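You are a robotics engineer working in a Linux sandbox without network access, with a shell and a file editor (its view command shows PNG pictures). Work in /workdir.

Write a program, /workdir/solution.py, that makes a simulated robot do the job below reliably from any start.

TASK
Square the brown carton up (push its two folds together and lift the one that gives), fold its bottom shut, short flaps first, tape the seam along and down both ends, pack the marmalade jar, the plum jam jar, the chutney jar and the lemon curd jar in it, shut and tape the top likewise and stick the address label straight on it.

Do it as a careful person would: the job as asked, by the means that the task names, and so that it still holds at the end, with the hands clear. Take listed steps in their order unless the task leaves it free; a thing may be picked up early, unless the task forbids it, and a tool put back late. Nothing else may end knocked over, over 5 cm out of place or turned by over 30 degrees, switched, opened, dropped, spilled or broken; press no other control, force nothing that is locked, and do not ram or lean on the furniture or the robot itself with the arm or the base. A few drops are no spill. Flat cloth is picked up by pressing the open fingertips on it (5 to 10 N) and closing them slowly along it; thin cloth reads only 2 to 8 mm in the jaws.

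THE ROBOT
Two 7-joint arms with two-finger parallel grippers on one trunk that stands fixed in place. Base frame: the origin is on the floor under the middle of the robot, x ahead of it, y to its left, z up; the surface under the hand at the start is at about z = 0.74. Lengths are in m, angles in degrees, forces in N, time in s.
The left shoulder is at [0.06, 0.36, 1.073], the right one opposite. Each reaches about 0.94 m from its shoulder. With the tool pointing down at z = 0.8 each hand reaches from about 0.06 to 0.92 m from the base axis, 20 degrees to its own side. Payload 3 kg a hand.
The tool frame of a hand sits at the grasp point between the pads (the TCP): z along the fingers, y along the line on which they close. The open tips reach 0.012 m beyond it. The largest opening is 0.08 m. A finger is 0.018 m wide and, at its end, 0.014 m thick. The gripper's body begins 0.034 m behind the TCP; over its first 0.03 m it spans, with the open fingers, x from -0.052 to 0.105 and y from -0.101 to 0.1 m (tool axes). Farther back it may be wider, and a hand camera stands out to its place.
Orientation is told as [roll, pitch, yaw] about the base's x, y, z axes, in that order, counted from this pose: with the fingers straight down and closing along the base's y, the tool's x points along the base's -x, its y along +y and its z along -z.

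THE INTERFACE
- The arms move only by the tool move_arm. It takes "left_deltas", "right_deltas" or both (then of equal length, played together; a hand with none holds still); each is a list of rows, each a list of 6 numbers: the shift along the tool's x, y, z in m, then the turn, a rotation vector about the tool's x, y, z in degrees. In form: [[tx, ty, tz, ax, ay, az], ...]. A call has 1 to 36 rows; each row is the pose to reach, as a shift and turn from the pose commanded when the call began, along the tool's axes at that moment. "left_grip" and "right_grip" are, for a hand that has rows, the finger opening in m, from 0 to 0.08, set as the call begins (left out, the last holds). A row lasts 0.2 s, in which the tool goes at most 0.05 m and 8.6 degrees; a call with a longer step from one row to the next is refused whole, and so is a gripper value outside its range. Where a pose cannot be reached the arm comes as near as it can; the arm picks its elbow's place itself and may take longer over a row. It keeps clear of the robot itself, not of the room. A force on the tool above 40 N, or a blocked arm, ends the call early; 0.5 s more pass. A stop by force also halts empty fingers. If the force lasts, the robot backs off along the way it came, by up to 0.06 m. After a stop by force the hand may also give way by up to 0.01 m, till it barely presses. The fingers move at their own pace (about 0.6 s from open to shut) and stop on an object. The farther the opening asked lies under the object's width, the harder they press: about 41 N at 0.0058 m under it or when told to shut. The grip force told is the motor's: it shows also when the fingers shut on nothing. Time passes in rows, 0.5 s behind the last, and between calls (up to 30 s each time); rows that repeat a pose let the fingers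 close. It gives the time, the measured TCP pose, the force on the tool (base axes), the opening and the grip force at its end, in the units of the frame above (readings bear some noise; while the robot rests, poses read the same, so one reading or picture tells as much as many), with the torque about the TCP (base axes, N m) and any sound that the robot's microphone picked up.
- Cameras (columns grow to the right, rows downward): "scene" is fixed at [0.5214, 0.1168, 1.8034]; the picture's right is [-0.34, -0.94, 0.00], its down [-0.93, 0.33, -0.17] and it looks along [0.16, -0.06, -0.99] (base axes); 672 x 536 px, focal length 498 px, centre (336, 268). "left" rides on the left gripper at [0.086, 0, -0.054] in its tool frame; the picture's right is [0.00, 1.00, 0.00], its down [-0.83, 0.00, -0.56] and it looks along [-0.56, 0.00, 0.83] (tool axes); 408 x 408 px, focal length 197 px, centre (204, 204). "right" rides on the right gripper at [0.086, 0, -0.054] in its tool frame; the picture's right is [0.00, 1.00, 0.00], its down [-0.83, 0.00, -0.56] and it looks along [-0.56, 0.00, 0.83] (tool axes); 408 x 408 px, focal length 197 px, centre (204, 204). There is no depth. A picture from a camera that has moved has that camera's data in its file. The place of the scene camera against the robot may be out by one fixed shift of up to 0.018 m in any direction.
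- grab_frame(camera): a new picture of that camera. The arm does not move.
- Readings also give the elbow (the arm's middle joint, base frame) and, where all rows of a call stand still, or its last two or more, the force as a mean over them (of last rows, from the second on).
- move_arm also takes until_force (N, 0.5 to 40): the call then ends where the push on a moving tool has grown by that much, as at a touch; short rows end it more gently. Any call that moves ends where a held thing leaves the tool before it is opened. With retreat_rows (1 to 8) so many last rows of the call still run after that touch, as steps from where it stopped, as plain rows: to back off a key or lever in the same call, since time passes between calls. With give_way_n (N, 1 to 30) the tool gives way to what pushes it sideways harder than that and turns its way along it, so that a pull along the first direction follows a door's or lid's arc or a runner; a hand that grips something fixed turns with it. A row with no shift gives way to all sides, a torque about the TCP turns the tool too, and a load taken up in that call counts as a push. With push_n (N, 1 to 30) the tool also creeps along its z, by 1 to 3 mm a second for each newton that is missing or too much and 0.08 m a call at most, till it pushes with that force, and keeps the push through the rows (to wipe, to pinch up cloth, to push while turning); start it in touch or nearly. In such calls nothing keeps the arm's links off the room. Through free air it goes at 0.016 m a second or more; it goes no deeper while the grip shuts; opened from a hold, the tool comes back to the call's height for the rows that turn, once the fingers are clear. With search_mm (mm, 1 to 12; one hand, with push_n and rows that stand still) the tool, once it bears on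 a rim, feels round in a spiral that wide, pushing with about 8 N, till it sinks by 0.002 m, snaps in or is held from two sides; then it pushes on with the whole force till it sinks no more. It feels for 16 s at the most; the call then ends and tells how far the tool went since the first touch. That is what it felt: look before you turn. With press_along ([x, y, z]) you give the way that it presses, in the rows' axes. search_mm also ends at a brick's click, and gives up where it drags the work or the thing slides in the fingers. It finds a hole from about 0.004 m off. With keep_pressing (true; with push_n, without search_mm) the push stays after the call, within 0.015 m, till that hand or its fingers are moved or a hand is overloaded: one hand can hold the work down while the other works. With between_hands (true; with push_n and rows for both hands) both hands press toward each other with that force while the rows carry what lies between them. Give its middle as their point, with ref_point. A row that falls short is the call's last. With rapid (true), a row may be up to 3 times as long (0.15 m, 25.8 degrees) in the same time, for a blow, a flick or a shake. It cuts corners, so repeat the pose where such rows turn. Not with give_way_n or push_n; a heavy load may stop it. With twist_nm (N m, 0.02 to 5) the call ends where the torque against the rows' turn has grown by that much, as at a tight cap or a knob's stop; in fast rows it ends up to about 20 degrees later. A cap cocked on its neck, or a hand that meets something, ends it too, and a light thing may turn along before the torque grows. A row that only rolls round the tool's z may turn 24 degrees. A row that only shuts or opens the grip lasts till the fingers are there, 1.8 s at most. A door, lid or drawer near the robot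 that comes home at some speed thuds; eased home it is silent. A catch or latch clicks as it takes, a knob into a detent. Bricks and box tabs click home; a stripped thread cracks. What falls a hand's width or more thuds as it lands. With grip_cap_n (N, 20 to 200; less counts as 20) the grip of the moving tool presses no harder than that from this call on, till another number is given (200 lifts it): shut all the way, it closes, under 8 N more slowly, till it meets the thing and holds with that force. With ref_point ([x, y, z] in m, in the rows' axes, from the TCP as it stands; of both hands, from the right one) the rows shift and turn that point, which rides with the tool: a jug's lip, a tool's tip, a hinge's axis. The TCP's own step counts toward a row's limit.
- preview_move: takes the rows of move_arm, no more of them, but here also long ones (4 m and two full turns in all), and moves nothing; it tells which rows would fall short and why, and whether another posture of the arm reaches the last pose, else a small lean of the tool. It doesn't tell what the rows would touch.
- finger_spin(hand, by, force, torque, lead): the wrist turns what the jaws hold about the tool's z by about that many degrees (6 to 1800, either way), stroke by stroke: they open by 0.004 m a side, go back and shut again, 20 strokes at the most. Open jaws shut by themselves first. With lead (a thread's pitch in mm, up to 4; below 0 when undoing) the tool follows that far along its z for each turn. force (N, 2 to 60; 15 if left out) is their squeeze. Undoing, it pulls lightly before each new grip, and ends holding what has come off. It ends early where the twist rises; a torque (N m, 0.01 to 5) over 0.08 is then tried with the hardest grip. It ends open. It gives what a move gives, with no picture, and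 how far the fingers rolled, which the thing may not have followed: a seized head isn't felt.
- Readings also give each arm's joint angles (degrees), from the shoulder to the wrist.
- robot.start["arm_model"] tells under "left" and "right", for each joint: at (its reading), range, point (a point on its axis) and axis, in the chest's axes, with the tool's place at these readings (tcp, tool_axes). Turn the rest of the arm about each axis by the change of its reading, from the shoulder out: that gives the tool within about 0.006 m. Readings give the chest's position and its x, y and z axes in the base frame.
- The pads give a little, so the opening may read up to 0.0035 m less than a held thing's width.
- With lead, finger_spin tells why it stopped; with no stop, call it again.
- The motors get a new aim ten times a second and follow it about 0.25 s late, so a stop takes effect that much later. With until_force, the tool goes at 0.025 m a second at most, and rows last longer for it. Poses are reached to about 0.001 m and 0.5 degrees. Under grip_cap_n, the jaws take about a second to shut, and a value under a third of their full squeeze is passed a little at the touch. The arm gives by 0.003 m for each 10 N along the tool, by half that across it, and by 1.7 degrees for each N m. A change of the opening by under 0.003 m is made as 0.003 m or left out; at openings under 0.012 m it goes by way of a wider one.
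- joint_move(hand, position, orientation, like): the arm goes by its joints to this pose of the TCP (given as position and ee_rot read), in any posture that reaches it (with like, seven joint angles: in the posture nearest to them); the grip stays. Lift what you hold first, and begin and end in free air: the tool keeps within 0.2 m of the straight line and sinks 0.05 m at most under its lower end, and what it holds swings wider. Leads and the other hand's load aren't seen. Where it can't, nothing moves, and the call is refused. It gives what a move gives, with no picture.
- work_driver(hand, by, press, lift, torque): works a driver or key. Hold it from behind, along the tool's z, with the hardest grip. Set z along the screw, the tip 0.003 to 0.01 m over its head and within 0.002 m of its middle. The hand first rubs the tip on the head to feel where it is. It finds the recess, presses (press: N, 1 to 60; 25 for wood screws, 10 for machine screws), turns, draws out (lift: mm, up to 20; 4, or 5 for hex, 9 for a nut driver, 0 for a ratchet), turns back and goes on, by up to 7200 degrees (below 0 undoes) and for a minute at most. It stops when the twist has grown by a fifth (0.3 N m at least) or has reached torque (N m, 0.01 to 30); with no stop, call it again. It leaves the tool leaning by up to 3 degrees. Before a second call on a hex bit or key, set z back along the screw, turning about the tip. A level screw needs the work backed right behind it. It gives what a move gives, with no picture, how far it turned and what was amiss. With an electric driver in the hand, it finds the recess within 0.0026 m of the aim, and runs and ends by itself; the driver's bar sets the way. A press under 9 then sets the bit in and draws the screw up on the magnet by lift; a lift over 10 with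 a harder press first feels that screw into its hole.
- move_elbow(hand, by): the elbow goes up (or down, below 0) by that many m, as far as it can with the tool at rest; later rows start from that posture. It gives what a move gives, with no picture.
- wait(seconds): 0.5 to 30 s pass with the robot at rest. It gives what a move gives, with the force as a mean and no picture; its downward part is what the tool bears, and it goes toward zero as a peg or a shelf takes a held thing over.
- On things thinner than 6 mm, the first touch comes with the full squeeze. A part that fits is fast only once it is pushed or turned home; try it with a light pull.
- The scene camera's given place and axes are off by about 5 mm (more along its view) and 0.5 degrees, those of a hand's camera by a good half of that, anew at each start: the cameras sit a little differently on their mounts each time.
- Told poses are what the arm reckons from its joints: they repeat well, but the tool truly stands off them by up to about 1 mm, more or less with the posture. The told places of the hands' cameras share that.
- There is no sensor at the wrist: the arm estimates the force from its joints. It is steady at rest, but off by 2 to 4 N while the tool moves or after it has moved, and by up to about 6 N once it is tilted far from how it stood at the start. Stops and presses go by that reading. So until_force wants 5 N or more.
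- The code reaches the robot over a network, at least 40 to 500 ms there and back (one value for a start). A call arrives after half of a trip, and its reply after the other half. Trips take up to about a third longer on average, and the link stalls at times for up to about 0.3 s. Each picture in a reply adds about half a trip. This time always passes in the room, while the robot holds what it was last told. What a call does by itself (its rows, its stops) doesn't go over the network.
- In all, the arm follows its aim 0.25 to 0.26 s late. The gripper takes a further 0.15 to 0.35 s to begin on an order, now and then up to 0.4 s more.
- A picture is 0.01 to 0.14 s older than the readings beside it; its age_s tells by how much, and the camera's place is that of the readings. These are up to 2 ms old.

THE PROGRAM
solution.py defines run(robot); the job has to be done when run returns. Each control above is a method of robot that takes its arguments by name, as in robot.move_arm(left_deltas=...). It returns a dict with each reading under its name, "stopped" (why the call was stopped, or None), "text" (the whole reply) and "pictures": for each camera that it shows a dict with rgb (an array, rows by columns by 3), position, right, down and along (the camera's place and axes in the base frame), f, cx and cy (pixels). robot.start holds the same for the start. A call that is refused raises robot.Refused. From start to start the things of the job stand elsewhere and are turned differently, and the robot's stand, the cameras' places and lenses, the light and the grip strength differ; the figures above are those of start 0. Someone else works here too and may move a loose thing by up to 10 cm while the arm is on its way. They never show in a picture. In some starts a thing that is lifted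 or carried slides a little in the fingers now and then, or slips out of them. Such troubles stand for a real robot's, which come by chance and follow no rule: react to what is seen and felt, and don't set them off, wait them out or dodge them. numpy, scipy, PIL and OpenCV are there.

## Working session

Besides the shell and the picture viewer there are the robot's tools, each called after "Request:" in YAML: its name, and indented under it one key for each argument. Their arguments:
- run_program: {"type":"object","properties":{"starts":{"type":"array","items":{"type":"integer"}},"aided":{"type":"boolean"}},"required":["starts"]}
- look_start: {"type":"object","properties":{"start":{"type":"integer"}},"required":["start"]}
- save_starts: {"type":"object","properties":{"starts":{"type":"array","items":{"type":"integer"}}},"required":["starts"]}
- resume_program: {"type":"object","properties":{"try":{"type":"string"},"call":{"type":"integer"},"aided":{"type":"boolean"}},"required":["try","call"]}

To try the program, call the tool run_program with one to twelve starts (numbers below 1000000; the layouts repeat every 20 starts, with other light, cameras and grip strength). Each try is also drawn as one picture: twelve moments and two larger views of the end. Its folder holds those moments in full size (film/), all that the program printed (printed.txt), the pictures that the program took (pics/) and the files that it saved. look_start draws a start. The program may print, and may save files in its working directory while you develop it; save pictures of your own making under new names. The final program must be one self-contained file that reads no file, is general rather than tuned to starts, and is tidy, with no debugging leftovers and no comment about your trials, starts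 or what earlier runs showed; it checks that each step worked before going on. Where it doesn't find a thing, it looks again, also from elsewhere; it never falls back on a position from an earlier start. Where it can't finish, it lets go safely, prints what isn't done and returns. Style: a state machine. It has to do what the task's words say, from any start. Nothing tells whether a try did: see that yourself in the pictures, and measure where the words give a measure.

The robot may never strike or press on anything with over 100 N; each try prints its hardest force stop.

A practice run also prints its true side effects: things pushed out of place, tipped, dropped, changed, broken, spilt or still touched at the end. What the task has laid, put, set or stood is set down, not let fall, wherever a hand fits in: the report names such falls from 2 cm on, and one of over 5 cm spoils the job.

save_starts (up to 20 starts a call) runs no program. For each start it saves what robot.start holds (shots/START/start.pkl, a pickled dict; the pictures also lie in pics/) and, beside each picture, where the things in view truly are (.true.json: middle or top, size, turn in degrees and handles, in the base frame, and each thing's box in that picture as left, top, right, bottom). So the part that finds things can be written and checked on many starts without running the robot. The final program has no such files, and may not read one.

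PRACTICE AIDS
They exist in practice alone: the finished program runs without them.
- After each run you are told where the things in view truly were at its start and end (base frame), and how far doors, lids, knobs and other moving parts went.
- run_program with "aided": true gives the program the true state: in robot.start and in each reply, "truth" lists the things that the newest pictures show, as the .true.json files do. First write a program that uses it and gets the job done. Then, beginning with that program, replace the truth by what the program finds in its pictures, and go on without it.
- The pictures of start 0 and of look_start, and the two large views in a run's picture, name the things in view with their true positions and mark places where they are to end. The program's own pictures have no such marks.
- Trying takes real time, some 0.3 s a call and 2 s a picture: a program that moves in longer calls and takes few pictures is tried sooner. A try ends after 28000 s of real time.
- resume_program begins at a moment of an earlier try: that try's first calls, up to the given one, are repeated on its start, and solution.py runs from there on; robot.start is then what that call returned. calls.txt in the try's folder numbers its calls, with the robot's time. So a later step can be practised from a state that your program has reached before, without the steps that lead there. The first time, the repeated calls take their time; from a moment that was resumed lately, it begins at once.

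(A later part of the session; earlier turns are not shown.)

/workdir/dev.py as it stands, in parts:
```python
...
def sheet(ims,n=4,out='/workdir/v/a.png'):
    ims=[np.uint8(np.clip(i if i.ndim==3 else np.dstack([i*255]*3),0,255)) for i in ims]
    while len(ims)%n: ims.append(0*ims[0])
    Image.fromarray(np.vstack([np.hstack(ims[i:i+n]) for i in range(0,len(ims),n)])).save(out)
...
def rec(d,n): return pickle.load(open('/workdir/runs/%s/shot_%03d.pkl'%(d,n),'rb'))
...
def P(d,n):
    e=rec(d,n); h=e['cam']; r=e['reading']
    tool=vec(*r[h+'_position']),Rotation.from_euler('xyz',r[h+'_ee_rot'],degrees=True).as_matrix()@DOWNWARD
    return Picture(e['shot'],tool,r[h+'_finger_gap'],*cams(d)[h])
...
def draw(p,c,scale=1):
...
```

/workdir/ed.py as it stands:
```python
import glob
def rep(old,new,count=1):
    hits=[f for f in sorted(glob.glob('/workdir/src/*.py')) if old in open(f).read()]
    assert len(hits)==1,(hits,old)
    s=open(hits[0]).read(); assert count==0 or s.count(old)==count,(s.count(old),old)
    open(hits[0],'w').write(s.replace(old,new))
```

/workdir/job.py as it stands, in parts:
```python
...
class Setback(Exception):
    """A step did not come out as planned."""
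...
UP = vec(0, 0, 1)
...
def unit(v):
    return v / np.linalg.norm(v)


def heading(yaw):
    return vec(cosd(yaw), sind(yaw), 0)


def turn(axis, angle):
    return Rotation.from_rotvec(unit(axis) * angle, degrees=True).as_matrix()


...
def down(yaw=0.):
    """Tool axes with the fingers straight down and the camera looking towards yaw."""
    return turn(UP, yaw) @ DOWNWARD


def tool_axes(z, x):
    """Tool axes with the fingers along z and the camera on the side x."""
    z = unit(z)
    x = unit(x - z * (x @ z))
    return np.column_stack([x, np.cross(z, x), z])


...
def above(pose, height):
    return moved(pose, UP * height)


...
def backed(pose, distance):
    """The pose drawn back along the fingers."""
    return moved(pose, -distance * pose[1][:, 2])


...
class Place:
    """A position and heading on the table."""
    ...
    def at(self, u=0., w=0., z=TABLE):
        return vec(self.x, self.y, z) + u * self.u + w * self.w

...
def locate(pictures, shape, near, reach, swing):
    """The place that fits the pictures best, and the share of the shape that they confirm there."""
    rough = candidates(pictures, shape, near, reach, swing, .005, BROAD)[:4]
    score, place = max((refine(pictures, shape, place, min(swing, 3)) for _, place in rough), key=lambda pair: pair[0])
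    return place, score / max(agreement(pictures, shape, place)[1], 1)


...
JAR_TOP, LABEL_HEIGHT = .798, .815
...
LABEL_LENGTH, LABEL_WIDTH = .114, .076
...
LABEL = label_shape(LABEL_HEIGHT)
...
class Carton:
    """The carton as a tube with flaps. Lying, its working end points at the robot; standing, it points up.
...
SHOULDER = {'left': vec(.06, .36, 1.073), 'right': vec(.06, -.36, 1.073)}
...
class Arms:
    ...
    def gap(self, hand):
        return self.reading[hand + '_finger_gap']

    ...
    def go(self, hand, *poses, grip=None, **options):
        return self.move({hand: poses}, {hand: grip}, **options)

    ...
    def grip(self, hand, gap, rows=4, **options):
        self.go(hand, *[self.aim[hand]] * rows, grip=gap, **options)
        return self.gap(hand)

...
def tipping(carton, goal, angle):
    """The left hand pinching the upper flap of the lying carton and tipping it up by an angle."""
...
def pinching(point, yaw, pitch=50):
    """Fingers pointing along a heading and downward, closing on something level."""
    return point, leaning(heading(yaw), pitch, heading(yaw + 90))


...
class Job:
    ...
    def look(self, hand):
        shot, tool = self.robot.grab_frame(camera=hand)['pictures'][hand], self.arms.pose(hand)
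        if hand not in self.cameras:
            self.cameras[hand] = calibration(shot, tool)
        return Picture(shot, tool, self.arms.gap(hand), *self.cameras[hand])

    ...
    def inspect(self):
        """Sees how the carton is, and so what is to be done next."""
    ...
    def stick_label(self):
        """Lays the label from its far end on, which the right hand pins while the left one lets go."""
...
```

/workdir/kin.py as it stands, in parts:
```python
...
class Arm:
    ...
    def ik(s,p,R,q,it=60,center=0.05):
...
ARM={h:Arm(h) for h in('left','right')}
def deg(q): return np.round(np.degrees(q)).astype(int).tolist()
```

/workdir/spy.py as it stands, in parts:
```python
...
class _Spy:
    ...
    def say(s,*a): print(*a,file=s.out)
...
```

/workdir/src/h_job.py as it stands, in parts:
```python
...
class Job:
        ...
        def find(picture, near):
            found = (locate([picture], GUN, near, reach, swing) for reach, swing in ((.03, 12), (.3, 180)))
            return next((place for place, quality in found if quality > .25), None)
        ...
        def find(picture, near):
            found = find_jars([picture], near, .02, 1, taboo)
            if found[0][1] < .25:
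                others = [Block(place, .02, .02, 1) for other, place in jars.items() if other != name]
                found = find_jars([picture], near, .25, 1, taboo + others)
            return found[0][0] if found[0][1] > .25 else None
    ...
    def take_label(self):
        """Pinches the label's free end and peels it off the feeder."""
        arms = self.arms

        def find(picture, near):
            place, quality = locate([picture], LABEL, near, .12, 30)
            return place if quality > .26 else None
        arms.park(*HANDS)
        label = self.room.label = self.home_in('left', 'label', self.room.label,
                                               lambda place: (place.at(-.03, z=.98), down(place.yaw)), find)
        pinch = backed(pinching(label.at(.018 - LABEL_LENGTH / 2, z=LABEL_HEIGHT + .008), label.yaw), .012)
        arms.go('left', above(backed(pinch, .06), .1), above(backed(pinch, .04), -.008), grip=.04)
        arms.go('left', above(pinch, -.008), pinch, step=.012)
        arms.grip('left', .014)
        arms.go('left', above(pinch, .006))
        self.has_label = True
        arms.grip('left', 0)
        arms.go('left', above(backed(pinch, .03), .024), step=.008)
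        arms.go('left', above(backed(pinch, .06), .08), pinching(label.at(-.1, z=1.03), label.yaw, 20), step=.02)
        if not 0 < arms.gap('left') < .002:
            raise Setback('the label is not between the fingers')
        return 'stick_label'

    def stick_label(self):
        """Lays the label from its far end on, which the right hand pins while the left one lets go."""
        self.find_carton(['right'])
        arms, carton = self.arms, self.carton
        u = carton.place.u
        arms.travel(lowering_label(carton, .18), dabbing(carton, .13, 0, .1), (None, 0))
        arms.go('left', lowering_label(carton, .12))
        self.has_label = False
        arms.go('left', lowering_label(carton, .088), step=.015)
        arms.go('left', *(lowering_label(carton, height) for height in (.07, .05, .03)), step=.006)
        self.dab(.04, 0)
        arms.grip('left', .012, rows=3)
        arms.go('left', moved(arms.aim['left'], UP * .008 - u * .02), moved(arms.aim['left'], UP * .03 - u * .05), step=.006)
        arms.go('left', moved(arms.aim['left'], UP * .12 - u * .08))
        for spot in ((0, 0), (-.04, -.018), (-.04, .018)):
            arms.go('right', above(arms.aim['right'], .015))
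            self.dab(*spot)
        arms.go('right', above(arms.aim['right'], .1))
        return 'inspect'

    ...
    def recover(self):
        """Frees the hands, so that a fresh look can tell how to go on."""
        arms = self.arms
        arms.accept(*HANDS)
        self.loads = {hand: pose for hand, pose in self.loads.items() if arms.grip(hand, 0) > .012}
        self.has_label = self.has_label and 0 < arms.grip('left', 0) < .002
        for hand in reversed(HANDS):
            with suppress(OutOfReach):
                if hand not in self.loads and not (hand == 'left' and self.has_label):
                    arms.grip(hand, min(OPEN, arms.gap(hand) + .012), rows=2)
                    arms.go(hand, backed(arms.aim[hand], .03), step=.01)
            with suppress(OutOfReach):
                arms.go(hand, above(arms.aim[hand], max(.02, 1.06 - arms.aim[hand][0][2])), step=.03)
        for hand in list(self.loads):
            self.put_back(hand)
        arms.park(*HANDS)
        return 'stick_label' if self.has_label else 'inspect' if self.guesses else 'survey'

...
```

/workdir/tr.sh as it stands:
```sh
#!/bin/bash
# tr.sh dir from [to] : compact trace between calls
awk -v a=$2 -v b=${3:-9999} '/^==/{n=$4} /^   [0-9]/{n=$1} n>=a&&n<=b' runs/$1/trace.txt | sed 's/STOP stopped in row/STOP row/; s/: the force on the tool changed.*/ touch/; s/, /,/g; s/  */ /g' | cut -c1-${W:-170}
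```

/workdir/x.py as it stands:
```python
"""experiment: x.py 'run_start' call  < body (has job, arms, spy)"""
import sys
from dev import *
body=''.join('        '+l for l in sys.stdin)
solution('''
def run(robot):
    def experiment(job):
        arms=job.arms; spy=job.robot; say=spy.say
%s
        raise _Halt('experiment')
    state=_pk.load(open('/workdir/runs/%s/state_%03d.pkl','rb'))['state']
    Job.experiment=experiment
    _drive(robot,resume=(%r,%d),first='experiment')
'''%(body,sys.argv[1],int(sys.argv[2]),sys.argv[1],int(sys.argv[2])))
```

```bash
cd /workdir && W=90 ./tr.sh 068_start15 336; python3 - <<'E'
from dev import *
d='068_start15'
import os
ns=sorted(int(f[5:8]) for f in os.listdir('runs/'+d) if f.startswith('shot_'))[:7]
sheet([cv2.resize(draw(P(d,n),None)[130:370,84:324],(400,400)) for n in ns],4); print(ns)
for n in ns:
    for k,t in rec(d,n)['truth'].items():
        if 'label' in k and 'feeder' not in k: print(n,t)
print(rec(d,ns[0])['truth'].get('label feeder'))
E
```

```text
 336 t822.4 m L [0.457,0.115,0.848] F[0.4,0.2,1.9] g0.0400 q[21,11,15,148,-126,36,64] 
 337 t824.1 m L [0.488,0.116,0.822] F[-0.1,-1.4,1.9] g0.0400 q[19,18,14,142,-130,37,66] 
 339 t825.7 m L [0.488,0.115,0.83] F[0.5,-1.0,0.7] g0.0400 q[19,17,14,143,-130,36,65] 
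 341 t828.4 m L [0.484,0.115,0.83] F[-6.1,-0.6,2.6] g0.0144 q[19,16,14,143,-130,36,65] 
 343 t830.1 m L [0.488,0.115,0.837] F[-0.4,-1.8,1.6] g0.0140 q[19,16,14,143,-129,36,64] 
 345 t833.0 m L [0.489,0.115,0.839] F[1.0,-0.7,7.0] g0.0004 q[19,15,14,143,-129,36,64] 
 347 t835.7 m L [0.464,0.115,0.874] F[0.2,-2.0,0.9] g0.0004 q[20,7,15,148,-123,33,60] 
 349 t839.0 m L [0.436,0.115,1.03] F[-0.2,-0.9,-0.6] g0.0004 q[39,-20,-4,152,-22,34,-38] Traceback (most recent call last):
  File "<stdin>", line 5, in <module>
  File "/workdir/dev.py", line 41, in P
    return Picture(e['shot'],tool,r[h+'_finger_gap'],*cams(d)[h])
                                                      ~~~~~~~^^^
TypeError: 'NoneType' object is not subscriptable
```

View /workdir/v/a.png

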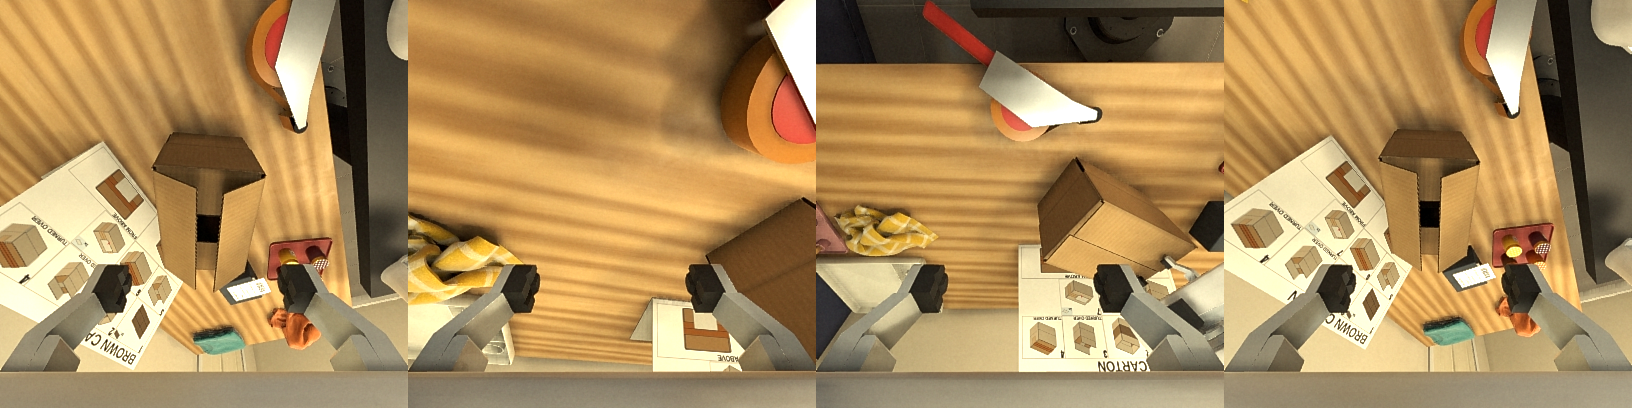

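```bash
cd /workdir && cat >> dev.py <<'E'
def shots(d):
    import os
    return sorted(int(f[5:8]) for f in os.listdir('/workdir/runs/'+d) if f.startswith('shot_'))
def raw(d,n): return rec(d,n)['shot']['rgb']
E
python3 - <<'E'
from dev import *
d='068_start15'
ns=shots(d)[:7]
sheet([cv2.resize(raw(d,n)[130:370,84:324],(400,400)) for n in ns],4); print(ns)
for n in ns:
    for k,t in rec(d,n)['truth'].items():
        if 'label' in k and 'feeder' not in k: print(n,t)
print(rec(d,ns[0])['truth'].get('label feeder'))
E
```

```text
[338, 340, 342, 344, 346, 348, 350]
338 {'name': 'address label', 'centre': [0.539, 0.115, 0.815], 'size': [0.076, 0.114, 0.0], 'yaw': -90.0, 'tilt': 0, 'foot_top_z': [0.814, 0.816]}
340 {'name': 'address label', 'centre': [0.539, 0.115, 0.815], 'size': [0.076, 0.114, 0.0], 'yaw': -90.0, 'tilt': 0, 'foot_top_z': [0.814, 0.816]}
342 {'name': 'address label', 'centre': [0.539, 0.115, 0.819], 'size': [0.076, 0.114, 0.0], 'yaw': -90.0, 'tilt': 0, 'foot_top_z': [0.815, 0.824]}
344 {'name': 'address label', 'centre': [0.54, 0.115, 0.823], 'size': [0.076, 0.114, 0.0], 'yaw': -90.0, 'tilt': 0, 'foot_top_z': [0.815, 0.831]}
346 {'name': 'address label', 'centre': [0.543, 0.115, 0.827], 'size': [0.076, 0.114, 0.0], 'yaw': -90.0, 'tilt': 0, 'foot_top_z': [0.815, 0.839]}
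348 {'name': 'address label', 'centre': [0.514, 0.115, 0.844], 'size': [0.076, 0.114, 0.0], 'yaw': -90.0, 'tilt': 31, 'foot_top_z': [0.815, 0.874]}
350 {'name': 'address label', 'centre': [0.453, 0.115, 0.975], 'size': [0.076, 0.114, 0.0], 'yaw': -90.0, 'tilt': 75, 'foot_top_z': [0.92, 1.03]}
{'name': 'label feeder', 'centre': [0.565, 0.115, 0.777], 'size': [0.12, 0.118, 0.075], 'yaw': -90.0, 'tilt': 0, 'foot_top_z': [0.74, 0.815]}
```

View /workdir/v/a.png

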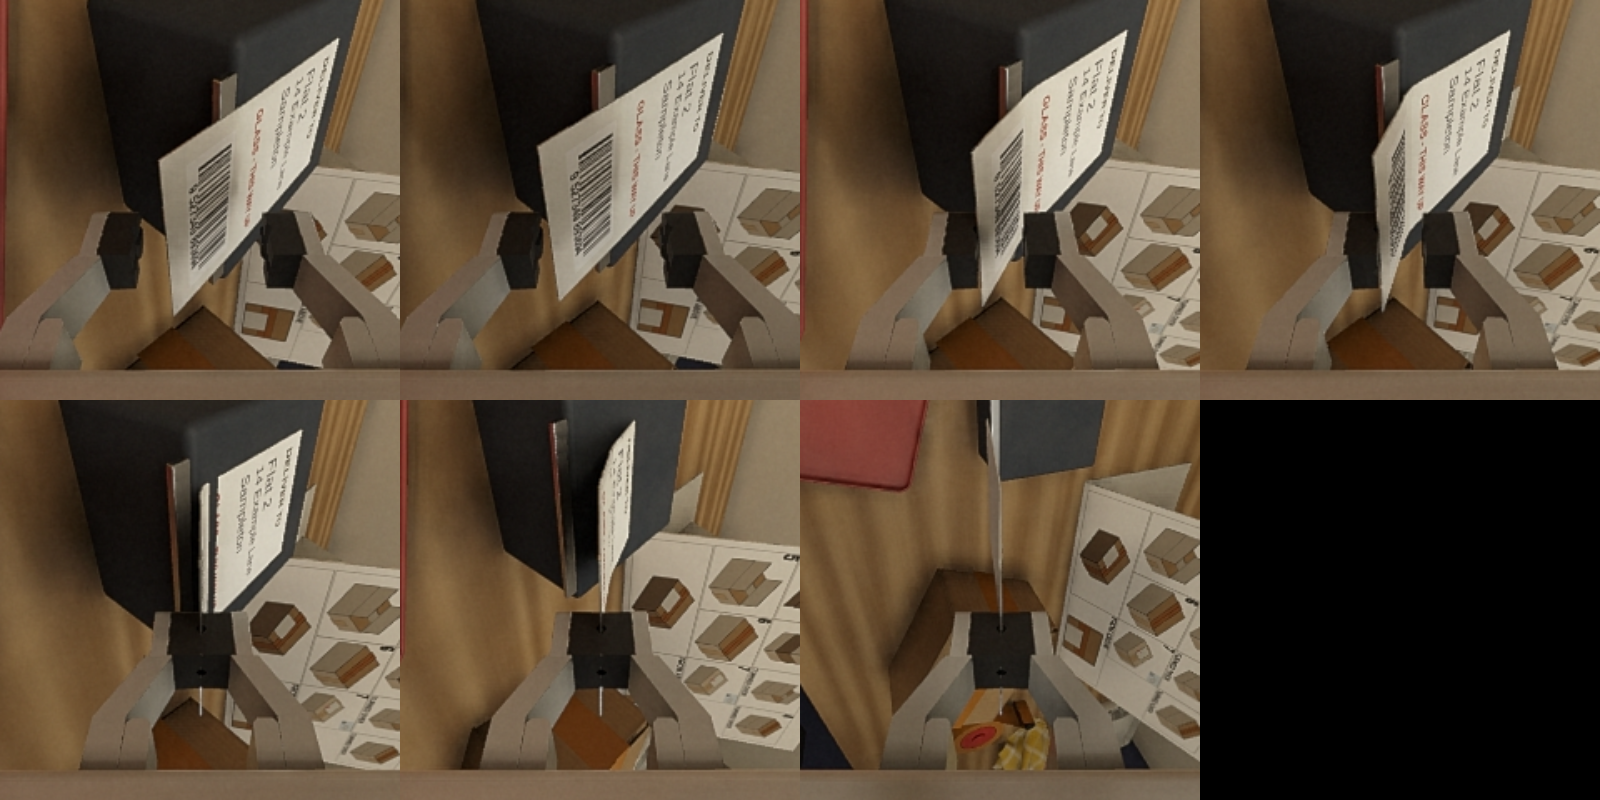

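```bash
cd /workdir && python3 x.py 067_start15 343 <<'E'
say('gap',arms.grip('left',0))
job.look('left')
label=job.room.label
arms.go('left',(label.at(-.03, z=.98), down(label.yaw)))
p=job.look('left')
locate([p], LABEL, label, .12, 30)
job.stick_label()
job.inspect()
E
```

```text
(no output)
```

Request:
resume_program:
  try: "067_start15"
  call: 343
  aided: true

```text
start 15: the program ran to its end; ended at 894 s after 29 calls; force stops 0; side effects: none; picture: runs/069_start15/film.png
truly, at the start (base frame, m): marmalade jar middle [0.348, 0.191, 0.771], turned -121.0 degrees; brown carton inside top [0.37, -0.14, 0.818], turned -90.0 degrees; plum jam jar middle [0.322, 0.114, 0.771], turned -112.0 degrees; chutney jar middle [0.426, 0.165, 0.771], turned -103.0 degrees; lemon curd jar middle [0.4, 0.087, 0.771], turned -94.0 degrees; address label middle [0.539, 0.115, 0.815], turned -90.0 degrees; brown carton left top flap middle [0.5, -0.11, 0.748], turned to 0.0 degrees (shut 90.0, open 0.0); brown carton front top flap middle [0.504, -0.14, 0.742], turned to 0.0 degrees (shut 90.0, open 0.0); orange t-shirt middle [0.458, 0.514, 0.772], its own corners (two of the hem, then the upper outer ends) [[0.371, 0.507, 0.742], [0.444, 0.519, 0.741], [0.504, 0.416, 0.741], [0.4, 0.59, 0.741]], the middle of its top edge [0.546, 0.491, 0.742], 21% lying open; brown carton left wall middle [0.415, -0.11, 0.748], turned to 2.0 degrees (shut 90.0, open 0.0); brown carton back top flap middle [0.504, -0.29, 0.751], turned to 0.0 degrees (shut 90.0, open 0.0); carton leaflet middle [0.76, -0.215, 0.873], turned -90.0 degrees; brown carton back wall middle [0.415, -0.29, 0.751], turned to 178.0 degrees (shut 90.0, open 0.0); brown carton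 right top flap middle [0.5, -0.32, 0.744], turned to -0.0 degrees (shut 90.0, open 0.0); label feeder middle [0.565, 0.115, 0.777], turned -90.0 degrees; brown carton left bottom flap middle [0.33, -0.11, 0.748], turned to 0.0 degrees (shut 90.0, open 0.0)
truly, at the end (base frame, m): brown carton middle [0.539, -0.261, 0.792], turned -118.0 degrees; address label middle [0.495, -0.249, 0.845], turned 153.0 degrees; red tape gun middle [0.444, -0.531, 0.769], turned 11.0 degrees; label feeder middle [0.565, 0.115, 0.777], turned -90.0 degrees; red tray middle [0.374, 0.139, 0.746], turned -109.0 degrees; brown carton right top flap middle [0.438, -0.287, 0.839], turned to 90.0 degrees (shut 90.0, open 0.0); brown carton right wall middle [0.421, -0.321, 0.792], turned to 88.9 degrees (shut 90.0, open 0.0); brown carton front top flap middle [0.506, -0.244, 0.843], turned to 90.3 degrees (shut 90.0, open 0.0); brown carton left top flap middle [0.503, -0.166, 0.839], turned to 90.0 degrees (shut 90.0, open 0.0); yellow tea towel middle [0.588, -0.787, 0.768], its own corners [[0.585, -0.83, 0.741], [0.556, -0.908, 0.741], [0.638, -0.792, 0.741], [0.634, -0.652, 0.741]], 19% lying open; brown carton left wall middle [0.521, -0.132, 0.792], turned to 88.9 degrees (shut 90.0, open 0.0); brown carton back top flap middle [0.436, -0.21, 0.843], turned to 90.3 degrees (shut 90.0, open 0.0)
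truly, parts that move: brown carton left top flap turns from 90 (shut) to 0 (open) degrees: 0 at the start, 0 to 90 on the way, 90 at the end; brown carton front top flap turns from 90 (shut) to 0 (open) degrees: 0 at the start, 0 to 90.3 on the way, 90.3 at the end; brown carton left wall turns from 90 (shut) to 0 (open) degrees: 2 at the start, 2 to 88.9 on the way, 88.9 at the end; brown carton back top flap turns from 90 (shut) to 0 (open) degrees: 0 at the start, 0 to 90.3 on the way, 90.3 at the end; brown carton back wall turns from 90 (shut) to 0 (open) degrees: 178 at the start, 91.1 to 178 on the way, 91.1 at the end; brown carton right top flap turns from 90 (shut) to 0 (open) degrees: -0 at the start, -0 to 90 on the way, 90 at the end; brown carton left bottom flap turns from 90 (shut) to 0 (open) degrees: 0 at the start, 0 to 0 on the way, 0 at the end; brown carton right wall turns from 90 (shut) to 0 (open) degrees: 88.9 at the start, 88.9 to 88.9 on the way, 88.9 at the end
halted at experiment call 372
survey shove square stand fold_short fold_long hold_down take_gun lay_tape turn_round hold_down lay_tape return_gun shove tumble stand spread_long spread_short pack pack pack pack fold_short shut_top take_gun lay_tape turn_round shove hold_down lay_tape return_gun take_label survey experiment
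```

```bash
cd /workdir && W=110 ./tr.sh 069_start15 343 | head -14; python3 - <<'E'
from dev import *
d='069_start15'
ns=shots(d)
sheet([raw(d,n) for n in ns[:2]+ns[-2:]],4); print(ns)
for n in ns[:2]:
    print(n,rec(d,n)['truth'].get('address label'))
E
```

```text
 344 t837.3 m L [0.437,0.115,1.03] F[-0.7,-1.1,0.4] g0.0000 q[39,-20,-4,152,-22,34,-38] 
gap 0.0
 346 t841.3 m L [0.507,0.115,0.98] F[-2.0,-1.7,0.4] g0.0000 q[30,0,-1,132,0,48,29] 
 . locate (0.5606 0.0800 0.0) q0.23 0.2s
== stick_label call 347 t841
 348 t844.6 m R [0.416,-0.333,1.034] F[-0.9,1.1,-1.1] g0.0799 q[14,-32,-9,155,-6,57,-54] 
 . recognise (0.4702 -0.2284 -118.0) standing sealed skew 90 flaps [90,90,90,90,'T',1,-1] q0.243
 true {'bottom': [None,None,None,None],'top_c': [0.4705,-0.228,0.843],'yaw': -118.1,'top': [90,90,None,90],'sk
 350 t852.1 m L [0.505,-0.227,1.026] F[-1.1,-1.5,0.6] g0.0000 q[12,38,41,92,34,48,-185] R [0.437,-0.357,0.959]
 351 t853.4 m L [0.505,-0.227,0.967] F[-1.1,-1.5,0.5] g0.0000 q[13,43,41,93,33,43,-189] 
 352 t854.9 m L [0.504,-0.227,0.934] F[-0.7,-2.4,1.0] g0.0000 q[13,46,40,93,33,41,-191] 
 353 t858.1 m L [0.517,-0.202,0.875] F[-0.6,-5.2,1.7] g0.0000 q[12,51,39,94,34,39,-197] 
 354 t860.0 m R [0.479,-0.278,0.874] F[-1.2,-0.6,-0.8] g0.0000 q[30,1,-18,154,24,20,-73] 
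 355 t862.2 m R [0.479,-0.277,0.86] F[0.0,0.3,-1.1] g0.0000 q[30,4,-16,154,30,18,-77] STOP row 7 (right hand) 
[345, 347, 349, 370, 371]
345 {'name': 'address label', 'centre': [0.456, 0.115, 0.971], 'size': [0.076, 0.114, 0.0], 'yaw': -89.0, 'tilt': 74, 'foot_top_z': [0.916, 1.025]}
347 {'name': 'address label', 'centre': [0.506, 0.116, 0.917], 'size': [0.076, 0.114, 0.0], 'yaw': 0.0, 'tilt': 89, 'foot_top_z': [0.86, 0.975]}
```

View /workdir/v/a.png

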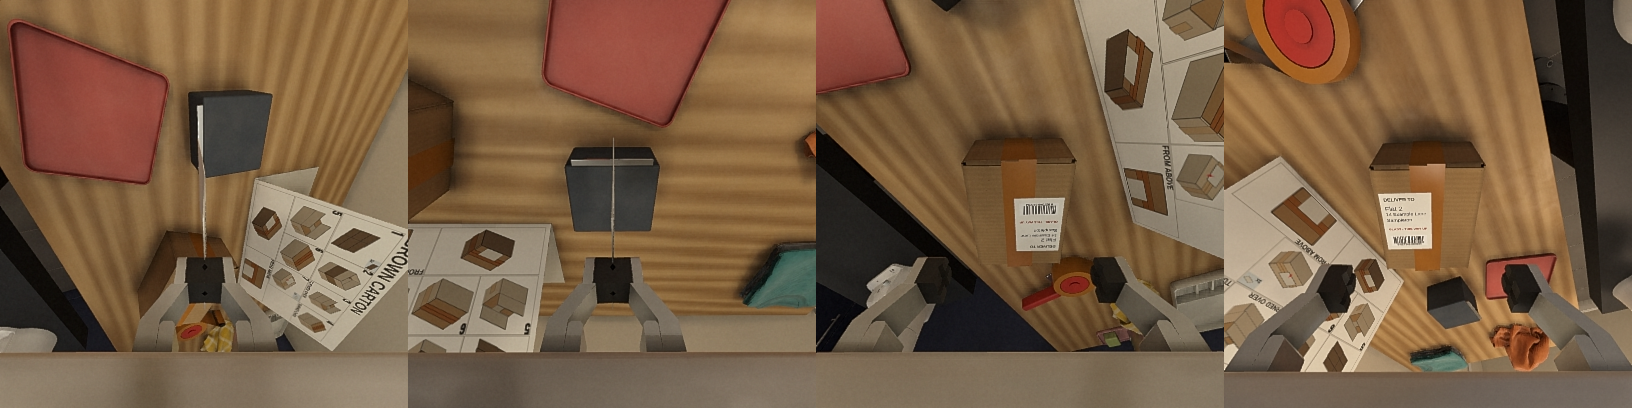

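```bash
cd /workdir; python3 - <<'E'
from ed import rep
import re
s=open('src/h_job.py').read()
a=s.index("        pinch = backed(pinching(label.at(.018"); b=s.index("    def stick_label")
s=s[:a]+'''        pinch = backed(pinching(label.at(.023 - LABEL_LENGTH / 2, z=LABEL_HEIGHT), label.yaw), .012)
        arms.go('left', above(backed(pinch, .06), .1), backed(pinch, .04), grip=.04)
        arms.go('left', pinch, above(pinch, .014), step=.012)
        self.has_label = True
        arms.grip('left', 0)
        arms.go('left', above(backed(pinch, .03), .032), step=.008)
        arms.go('left', above(backed(pinch, .06), .088), pinching(label.at(-.1, z=1.03), label.yaw, 20), step=.02)
        if arms.gap('left') == 0 and find(self.look('left'), label):
            self.has_label = False
            raise Setback('the label is still on the feeder')
        return 'stick_label'

'''+s[b:]
open('src/h_job.py','w').write(s)
rep("        self.has_label = self.has_label and 0 < arms.grip('left', 0) < .002\n","")
rep("return place if quality > .26 else None","return place if quality > .27 else None")
E
cat kin.py; grep -h -A4 "^== stand" runs/06[457]*/trace.txt | grep -E "^   [0-9]+ t" | awk 'NR%4==3' | sed 's/, /,/g; s/  */ /g' | cut -d' ' -f6,8,9 | cut -c1-70 | sort -t, -k2 | awk 'NR%3==0' | paste - -
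```

```text
import numpy as np,pickle,math
from scipy.spatial.transform import Rotation as Rot
from lib import *
_d=pickle.load(open('/workdir/shots/0/start.pkl','rb'))
def rodr(a,t):
    K=np.array([[0,-a[2],a[1]],[a[2],0,-a[0]],[-a[1],a[0],0]]); return np.eye(3)+math.sin(t)*K+(1-math.cos(t))*K@K
class Arm:
    def __init__(s,h):
        m=_d['arm_model'][h]; s.at=np.radians(m['at']); s.rng=np.radians(m['range']); c=V(0,0,1.073)
        s.pt=np.array(m['point'])+c; s.ax=np.array([unit(a) for a in m['axis']]); s.tcp=V(*m['tcp'])+c; s.R=np.array(m['tool_axes']).T
    def fk(s,q):
        R=np.eye(3);t=np.zeros(3);P=[];A=[]
        for i in range(7):
            P.append(R@s.pt[i]+t);A.append(R@s.ax[i])
            Ri=rodr(s.ax[i],q[i]-s.at[i]); t=R@(s.pt[i]-Ri@s.pt[i])+t; R=R@Ri
        return R@s.tcp+t,R@s.R,np.array(P),np.array(A)
    def ik(s,p,R,q,it=60,center=0.05):
        q=q.copy(); mid=s.rng.mean(1); half=(s.rng[:,1]-s.rng[:,0])/2
        for k in range(it):
            x,Rx,P,A=s.fk(q); e=np.r_[p-x,0.3*Rot.from_matrix(R@Rx.T).as_rotvec()]
            J=np.vstack([np.cross(A,x-P).T,0.3*A.T]); Ji=J.T@np.linalg.inv(J@J.T+1e-4*np.eye(6))
            n=(q-mid)/half; dq=Ji@e
            if k<it-8: dq+=(np.eye(7)-Ji@J)@(-center*10*n**5)
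            dq*=min(1,0.3/max(1e-9,abs(dq).max())); q=np.clip(q+dq,s.rng[:,0],s.rng[:,1])
        x,Rx,P,A=s.fk(q)
        return q,np.linalg.norm(p-x)+0.003*ang(R,Rx)
    def margin(s,q): return np.degrees(np.minimum(q-s.rng[:,0],s.rng[:,1]-q).min())
    def solve(s,p,R,n=8,seed=0):
        g=np.random.default_rng(seed); out=[]
        for k in range(n):
            q0=s.at if k==0 else np.clip(s.at+g.normal(size=7)*[0.7,0.5,0.7,0.3,1.2,0.6,1.5],s.rng[:,0],s.rng[:,1])
            q,e=s.ik(np.asarray(p,float),R,q0)
            if e<0.002: out.append(q)
        return out
    def track(s,poses,q):
        qs=[];worst=0
        for p,R in poses:
            q,e=s.ik(np.asarray(p,float),R,q,it=20); qs.append(q); worst=max(worst,e)
        return np.array(qs),worst
ARM={h:Arm(h) for h in('left','right')}
def deg(q): return np.round(np.degrees(q)).astype(int).tolist()
[0.356,-0.048,1.036] g0.0800 q[-55,51,104,152,-141,40,26]	[0.417,-0.074,0.919] g0.0800 q[-39,73,78,142,-164,48,20]
[0.501,-0.114,0.923] g0.0799 q[-30,72,75,124,-164,38,24]	[0.441,-0.117,0.922] g0.0802 q[-28,62,75,132,-162,43,30]
[0.42,-0.126,0.923] g0.0801 q[-22,50,72,133,-159,42,40]	[0.342,-0.133,0.897] g0.0796 q[30,17,31,138,-158,40,82]
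[0.463,-0.144,0.914] g0.0800 q[-22,64,72,125,-159,41,26]	[0.467,-0.146,0.914] g0.0799 q[-21,63,72,124,-159,41,27]
[0.459,-0.155,0.913] g0.0801 q[-17,56,69,123,-158,39,34]	[0.547,-0.157,0.913] g0.0801 q[-22,80,74,110,-162,35,16]
[0.367,-0.162,0.898] g0.0798 q[49,19,12,129,-159,34,86]	[0.378,-0.173,0.888] g0.0796 q[27,26,33,127,-159,38,76]
[0.409,-0.176,0.887] g0.0798 q[29,28,28,123,-162,35,78]	[0.409,-0.179,0.887] g0.0796 q[26,29,32,122,-160,35,74]
[0.409,-0.181,0.884] g0.0799 q[25,30,33,122,-160,36,74]	[0.404,-0.199,0.888] g0.0800 q[33,29,26,119,-158,34,75]
[0.423,-0.212,0.885] g0.0800 q[39,31,20,114,-158,30,75]	[0.396,-0.23,0.889] g0.0799 q[60,29,1,113,-156,28,85]
[0.408,-0.279,0.888] g0.0802 q[59,36,3,102,-150,25,78]	
```

```bash
cd /workdir && cat > t9.py <<'E'
import kin
from dev import *
import job
A=kin.ARM['left']; print(np.degrees(A.rng).round().tolist())
def pose(c,off,pitch=28):
    p,R=tipping(c,c.place,0); pl=c.place
    pt=heading(pl.yaw+90-off)
    return p,turn(pl.u,-pitch)@tool_axes(pt,np.cross(UP,pt))
def bestq(p,R):
    q=np.radians([20,35,30,125,-140,35,70.])
    q,e=A.ik(p,R,q,it=80,center=.02)
    return q,e
for c in (Carton(Place(.55,-.156,-108.7),skew=56),Carton(Place(.51,-.22,-113),skew=56),Carton(Place(.51,-.23,-113),sealed=True,skew=88),Carton(Place(.55,-.19,-109),sealed=True,skew=88),Carton(Place(.61,-.22,-101),sealed=True,skew=88),Carton(Place(.48,-.24,-109),sealed=True,skew=88)):
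    print(c.place,c.sealed,'now',np.clip(c.place.yaw+136,15,40))
    for off,pitch in ((27,28),(15,28),(5,28),(-5,28),(15,36),(27,36)):
        p,R=pose(c,off,pitch); out=[]
        for pp in (p-.055*unit(R[:,2]*(1,1,0))+UP*.01,p):
            q,e=bestq(pp,R); out.append('%s e%.3f'%(kin.deg(q),e))
        print('   ',off,pitch,*out,np.round(backed((p,R),.21)[0],2))
E
python3 t9.py
```

```text
[[-164.0, 164.0], [-99.0, 99.0], [-164.0, 164.0], [6.0, 174.0], [-164.0, 164.0], [-33.0, 179.0], [-209.0, 119.0]]
Place(x=0.55, y=-0.156, yaw=-108.7) False now 27.299999999999997
    27 28 [-33, 58, 74, 141, -164, 46, 38] e0.015 [-24, 60, 69, 130, -164, 43, 37] e0.010 [0.32 0.03 0.98]
    15 28 [-5, 24, 58, 140, -149, 46, 63] e0.000 [0, 33, 52, 130, -150, 45, 57] e0.000 [ 0.3  -0.    0.98]
    5 28 [23, 17, 35, 137, -131, 47, 61] e0.000 [24, 24, 31, 128, -134, 45, 58] e0.000 [ 0.28 -0.04  0.99]
    -5 28 [36, 18, 27, 134, -114, 53, 53] e0.000 [37, 24, 21, 127, -118, 49, 51] e0.000 [ 0.27 -0.07  0.99]
    15 36 [-15, 30, 65, 138, -142, 40, 52] e0.000 [-7, 37, 57, 128, -142, 38, 47] e0.000 [ 0.31 -0.01  1.01]
    27 36 [-35, 62, 75, 139, -157, 40, 29] e0.000 [-25, 63, 71, 128, -155, 37, 29] e0.000 [0.34 0.03 1.  ]
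Place(x=0.51, y=-0.22, yaw=-113) False now 23
    27 28 [-21, 55, 72, 137, -164, 45, 42] e0.005 [-13, 57, 67, 126, -164, 42, 41] e0.002 [ 0.3  -0.02  0.98]
    15 28 [6, 26, 53, 135, -146, 46, 61] e0.000 [12, 34, 47, 125, -147, 43, 56] e0.000 [ 0.27 -0.05  0.98]
    5 28 [31, 20, 34, 133, -128, 47, 58] e0.000 [33, 27, 28, 124, -131, 44, 56] e0.000 [ 0.25 -0.08  0.99]
    -5 28 [42, 22, 27, 129, -113, 54, 50] e0.000 [43, 27, 21, 122, -116, 50, 49] e0.000 [ 0.24 -0.11  0.99]
    15 36 [-1, 30, 59, 133, -140, 39, 52] e0.000 [6, 36, 51, 123, -139, 36, 47] e0.000 [ 0.28 -0.06  1.01]
    27 36 [-24, 60, 74, 135, -155, 40, 32] e0.000 [-15, 61, 68, 124, -154, 37, 31] e0.000 [ 0.31 -0.02  1.  ]
Place(x=0.51, y=-0.23, yaw=-113) True now 23
    27 28 [-32, 61, 77, 140, -163, 43, 31] e0.000 [-22, 62, 73, 129, -163, 40, 31] e0.000 [0.31 0.01 1.  ]
    15 28 [-8, 24, 64, 138, -148, 43, 59] e0.000 [-2, 33, 57, 128, -148, 42, 52] e0.000 [ 0.28 -0.02  1.01]
    5 28 [23, 15, 37, 136, -130, 43, 58] e0.000 [25, 23, 33, 127, -132, 42, 55] e0.000 [ 0.27 -0.05  1.01]
    -5 28 [36, 16, 29, 133, -113, 50, 49] e0.000 [37, 22, 23, 126, -117, 47, 48] e0.000 [ 0.25 -0.09  1.01]
    15 36 [-15, 29, 69, 136, -140, 36, 48] e0.000 [-5, 36, 59, 126, -139, 35, 43] e0.000 [ 0.3  -0.03  1.03]
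    27 36 [-33, 62, 78, 138, -152, 38, 24] e0.000 [-23, 62, 73, 127, -151, 35, 25] e0.000 [0.33 0.   1.02]
Place(x=0.55, y=-0.19, yaw=-109) True now 27
    27 28 [-38, 62, 78, 141, -164, 43, 30] e0.000 [-28, 63, 73, 130, -163, 40, 31] e0.000 [0.34 0.03 1.  ]
    15 28 [-13, 23, 64, 139, -148, 42, 60] e0.000 [-8, 33, 58, 129, -149, 42, 52] e0.000 [0.31 0.   1.01]
    5 28 [20, 14, 36, 137, -130, 42, 59] e0.000 [20, 22, 33, 128, -133, 41, 55] e0.000 [ 0.29 -0.03  1.01]
    -5 28 [33, 15, 28, 134, -114, 49, 50] e0.000 [34, 21, 22, 127, -117, 47, 49] e0.000 [ 0.28 -0.07  1.01]
    15 36 [-21, 29, 70, 137, -140, 36, 48] e0.000 [-11, 36, 61, 127, -140, 35, 43] e0.000 [ 0.32 -0.    1.03]
    27 36 [-38, 63, 78, 139, -152, 38, 24] e0.000 [-28, 63, 73, 128, -151, 35, 24] e0.000 [0.35 0.03 1.02]
Place(x=0.61, y=-0.22, yaw=-101) True now 35
    27 28 [-19, 45, 68, 129, -156, 43, 47] e0.000 [-9, 49, 61, 117, -156, 39, 46] e0.000 [ 0.37 -0.03  1.  ]
    15 28 [15, 24, 38, 126, -136, 41, 58] e0.000 [19, 31, 33, 115, -137, 38, 55] e0.000 [ 0.35 -0.07  1.01]
    5 28 [34, 22, 24, 123, -118, 45, 51] e0.000 [36, 29, 18, 114, -120, 41, 49] e0.000 [ 0.33 -0.1   1.01]
    -5 28 [41, 25, 21, 119, -104, 54, 43] e0.000 [42, 30, 15, 112, -106, 49, 41] e0.000 [ 0.33 -0.14  1.01]
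    15 36 [12, 24, 40, 124, -128, 32, 52] e0.000 [17, 32, 33, 113, -127, 30, 47] e0.000 [ 0.36 -0.07  1.03]
    27 36 [-22, 50, 70, 127, -147, 38, 38] e0.000 [-12, 52, 62, 115, -145, 33, 37] e0.000 [ 0.38 -0.03  1.02]
Place(x=0.48, y=-0.24, yaw=-109) True now 27
    27 28 [-21, 41, 75, 142, -157, 47, 52] e0.000 [-11, 45, 68, 131, -158, 45, 49] e0.000 [ 0.27 -0.02  1.  ]
    15 28 [15, 15, 48, 138, -136, 43, 64] e0.000 [17, 25, 44, 129, -139, 43, 59] e0.000 [ 0.24 -0.05  1.01]
    5 28 [33, 15, 34, 136, -119, 48, 56] e0.000 [35, 21, 29, 128, -122, 46, 54] e0.000 [ 0.22 -0.08  1.01]
    -5 28 [41, 18, 31, 132, -104, 57, 48] e0.000 [42, 22, 25, 125, -108, 53, 47] e0.000 [ 0.21 -0.12  1.01]
    15 36 [10, 16, 50, 136, -131, 34, 59] e0.000 [13, 26, 46, 127, -132, 35, 52] e0.000 [ 0.25 -0.05  1.03]
    27 36 [-25, 49, 78, 140, -149, 43, 41] e0.000 [-15, 51, 71, 129, -149, 40, 39] e0.000 [ 0.28 -0.02  1.02]
```

```bash
cd /workdir && python3 - <<'E'
from ed import rep
rep("""    pointing = heading(place.yaw + 90 - np.clip(carton.place.yaw + 136, 15, 40))
""","""    ahead, aside, _ = carton.place.at(0, -.11) - SHOULDER['left']
    pointing = heading(place.yaw + 90 - np.clip(carton.place.yaw + 70 - math.degrees(math.atan2(aside, ahead)), 5, 40))
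""")
E
grep -n "^== " runs/067_start23/trace.txt | sed -n 40,58p | tr '\n' ';'; echo; W=135 ./tr.sh 067_start23 238 285
```

```text
295:== inspect call 222 t552;299:== fold_short call 225 t556;306:== inspect call 231 t575;310:== shut_top call 234 t578;326:== take_gun call 249 t618;334:== lay_tape call 256 t635;347:== inspect call 268 t665;351:== return_gun call 270 t666;360:== inspect call 278 t685;364:== shut_top call 281 t687;368:== recover call 283 t696;377:== inspect call 291 t711;381:== shut_top call 294 t715;396:== take_gun call 308 t750;404:== lay_tape call 315 t767;417:== inspect call 327 t797;421:== turn_round call 329 t799;430:== inspect call 337 t828;435:== hold_down call 339 t832;
 238 t592.3 m L [0.428,-0.207,0.892] F[-3.0,1.4,0.0] g0.0000 q[35,31,23,112,-95,27,109] 
 239 t594.9 m R [0.511,-0.248,0.944] F[-0.8,-0.7,-1.2] g0.0798 q[55,5,-44,132,16,59,-153] 
 240 t596.9 m R [0.597,-0.343,0.859] F[0.7,-3.1,0.6] g0.0000 q[34,38,-41,105,35,79,-177] 
 241 t600.4 m R [0.492,-0.289,0.893] F[2.6,-4.5,0.6] g0.0000 q[41,25,-42,120,32,85,-173] 
 242 t602.3 m L [0.444,-0.216,0.862] F[-3.7,1.0,5.2] g0.0000 q[36,37,22,107,-98,27,111] R [0.477,-0.281,0.862] F[2.6,-4.5,4.3] g0.0000 
 243 t603.9 m R [0.477,-0.28,0.859] F[1.8,-4.7,11.6] g0.0000 q[42,27,-40,123,34,80,-175] 
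 244 t606.0 m L [0.406,-0.195,0.954] F[-0.1,-0.4,-1.0] g0.0000 q[32,21,27,118,-80,27,97] 
 245 t609.8 m L [0.471,-0.144,0.905] F[0.7,2.1,-0.7] g0.0600 q[-16,61,70,110,-44,42,-48] 
 246 t612.3 m L [0.506,-0.162,0.867] F[-1.4,-0.8,2.2] g0.0603 q[-10,67,66,100,-46,44,-51] 
 247 t614.0 m L [0.506,-0.162,0.859] F[-3.4,0.9,15.4] g0.0600 q[-10,68,65,100,-46,43,-51] 
 248 t615.8 m R [0.476,-0.28,0.886] F[1.5,-5.1,-2.6] g0.0000 q[42,23,-41,124,32,82,-172] 
 249 t617.5 m R [0.42,-0.387,1.005] F[1.8,-1.8,1.1] g0.0000 q[39,-2,-50,130,10,92,-166] 
== take_gun call 249 t618
 250 t622.5 m R [0.504,-0.59,0.91] F[-0.2,-0.7,1.1] g0.0800 q[15,9,-42,137,11,37,-44] 
 . locate (0.5520 -0.5628 9.5) q0.55 0.2s
 252 t625.5 m R [0.507,-0.588,0.8] F[-1.0,-1.2,1.0] g0.0600 q[7,27,-30,134,32,25,-59] 
 253 t627.0 m R [0.508,-0.588,0.769] F[-1.5,-1.0,2.3] g0.0600 q[3,31,-25,133,35,22,-62] 
 254 t630.2 m R [0.508,-0.588,0.769] F[-0.6,-0.4,0.5] g0.0220 q[3,31,-25,133,36,22,-62] 
 255 t632.8 m R [0.507,-0.588,0.88] F[0.0,-0.9,-1.4] g0.0220 q[14,14,-40,137,17,33,-48] 
 256 t634.9 m R [0.507,-0.588,1.07] F[-1.9,-1.0,-2.2] g0.0220 q[19,-11,-44,128,-9,60,-30] 
== lay_tape call 256 t635
 . held (0.4702 -0.2288 -117.1) standing sealed skew 90 flaps [24,24,90,90] [0.465,-0.2305,0.843]
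 258 t639.8 m R [0.387,-0.391,1.088] F[2.7,-5.9,-3.8] g0.0220 q[20,3,-42,122,24,122,-19] 
 259 t641.2 m R [0.441,-0.285,1.058] F[0.5,-6.4,-4.8] g0.0220 q[30,11,-40,119,38,117,-13] 
 . band [-0.002 0.8535] 0.0s
 261 t643.8 m R [0.442,-0.284,1.046] F[-1.7,-5.4,-7.5] g0.0220 q[30,12,-39,119,38,116,-15] 
 262 t645.6 m R [0.442,-0.285,1.037] F[2.1,-5.8,-4.9] g0.0220 q[29,13,-39,119,38,116,-16] STOP row 5 (right hand) touch
 263 t649.9 m R [0.388,-0.387,1.035] F[0.4,-2.9,-2.2] g0.0220 q[22,9,-44,124,25,117,-24] heard: rip,snap 
 264 t654.4 m R [0.326,-0.509,0.913] F[2.2,-6.1,-5.3] g0.0220 q[-3,36,-37,119,21,120,-88] 
 265 t656.2 m R [0.329,-0.503,0.913] F[0.9,-7.0,-4.9] g0.0220 q[-2,36,-36,119,22,120,-87] heard: rip STOP row 5 (right hand) touch
 266 t659.5 m R [0.332,-0.501,0.866] F[-3.3,-12.1,-2.5] g0.0223 q[-4,42,-34,117,24,116,-88] heard: rip,snap,rip 
 267 t662.5 m R [0.305,-0.551,1.078] F[2.1,-3.7,-4.3] g0.0223 q[15,9,-56,119,4,126,-42] heard: snap 
 268 t664.6 m L [0.506,-0.161,0.93] F[-1.3,0.5,-2.0] g0.0600 q[-12,62,71,100,-41,48,-51] 
== inspect call 268 t665
 269 t666.5 m L [0.525,-0.122,1.033] F[1.6,-1.5,-1.7] g0.0800 q[-5,45,69,90,-43,76,-47] 
 . recognise (0.4658 -0.2292 -120.4) standing sealed skew 90 flaps [90,87,96,53] q0.168
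 true {'bottom_c': [0.465,-0.2305,0.742],'yaw': -119.9,'bottom': [90,90,None,None],'top_c': [0.465,-0.2305,0.843],'top': [90,90,90,90],
== return_gun call 270 t666
 271 t671.0 m R [0.507,-0.588,1.04] F[-0.9,-1.2,-6.6] g0.0223 q[20,-8,-46,130,-7,56,-31] 
 272 t672.6 m R [0.508,-0.587,0.88] F[-1.2,-1.7,-3.0] g0.0223 q[20,16,-46,136,21,34,-51] 
 273 t675.3 m R [0.509,-0.586,0.78] F[1.1,1.1,-3.5] g0.0220 q[8,30,-29,134,39,24,-64] 
 274 t677.3 m R [0.508,-0.587,0.774] F[1.1,-0.4,-1.5] g0.0220 q[7,31,-28,133,40,23,-65] STOP row 6 (right hand) touch
 275 t679.6 m R [0.508,-0.587,0.774] F[-0.4,-0.8,0.3] g0.0600 q[7,31,-29,133,39,24,-64] 
 276 t681.4 m R [0.51,-0.588,0.968] F[-0.5,0.1,-1.2] g0.0600 q[23,1,-50,134,1,46,-38] 
 277 t683.1 m R [0.484,-0.551,1.1] F[-2.1,0.7,-0.5] g0.0600 q[22,-21,-42,131,-15,66,-12] 
 278 t684.7 j R [0.481,-0.55,1.1] F[-0.5,-1.1,0.4] g0.0600 q[3,-18,-26,132,-8,65,-17] 
== inspect call 278 t685
 279 t687.2 m L [0.526,-0.126,1.033] F[1.1,0.7,-0.8] g0.0800 q[-4,45,69,88,-43,76,-50] R [0.403,-0.333,1.033] F[-1.4,-1.8,1.6] g0.0800 
 . recognise (0.4668 -0.2282 -120.8) standing sealed skew 90 flaps [90,90,105,98] q0.168
 true {'yaw': -119.9,'bottom': [90,None,90,None],'top_c': [0.465,-0.2305,0.843],'top': [90,90,90,90],'skew': 89} 1.1s
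== shut_top call 281 t687
 282 t693.8 m L [0.424,-0.202,0.976] F[0.8,-0.8,-0.7] g0.0000 q[21,23,37,116,-85,27,95] R [0.505,-0.251,0.963] F[-0.4,-1.8,0.2] g0.0800
 283 t695.5 m L [0.424,-0.203,0.86] F[0.3,0.4,0.9] g0.0000 q[26,37,33,112,-106,30,111] STOP row 3 (left hand): the force on the tool pa
 SETBACK stopped in row 3 (left hand): the force on the tool passed its limit at 45 N (the readings are from after the stop); the comma
== recover call 283 t696
 284 t696.7 m R [0.505,-0.251,0.963] F[-0.6,-2.0,-0.1] g0.0800 q[47,0,-37,134,13,60,-148] 
 285 t698.2 m R [0.512,-0.256,0.992] F[0.2,-2.1,-1.4] g0.0800 q[46,-2,-37,131,11,64,-146] 
```

```bash
cd /workdir && grep -A14 "== inspect call 327" runs/067_start17/trace.txt | cut -c1-140 | head -8; python3 - <<'E'
from dev import *
ims=[]
for d,ns in (('067_start23',(270,280,281,329)),('067_start17',None)):
    S=shots(d)
    if ns is None: ns=[n for n in S if 300<n<345]; print(ns); ns=ns[:8]
    ims+=[cv2.resize(draw(P(d,n),None)[60:330,69:339],(400,400),interpolation=cv2.INTER_CUBIC) for n in ns]
sheet(ims,4)
E
```

```text
== inspect call 327 t714
   328 t715.9 m L [0.534, -0.149, 1.033] F[-2.0, -1.8, -0.3] g0.0795 q[7, 41, 55, 83, -34, 74, -52] R [0.423, -0.362, 1.033] F[0.5, 0.0, -0.
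  . recognise (0.4790 -0.2552 -117.7) standing sealed skew 90 flaps [90, 90, 90, 90, 'T', 1, -1] q0.226
       true {'yaw': -118.1, 'bottom': [None, 90, 90, None], 'top_c': [0.48, -0.2555, 0.843], 'top': [90, 90, 90, 90], 'skew': 89} 0.3s
  . taped (-1, True) 0.0s
  . taped (1, False) 0.0s
== hold_down call 330 t716
   331 t719.5 m L [0.514, -0.188, 0.98] F[-1.4, 0.4, -2.0] g0.0696 q[-4, 52, 64, 94, -24, 50, -59] R [0.48, -0.551, 1.1] F[0.7, -1.0, -2.4] 
[306, 309, 319, 329, 330, 337, 343]
```

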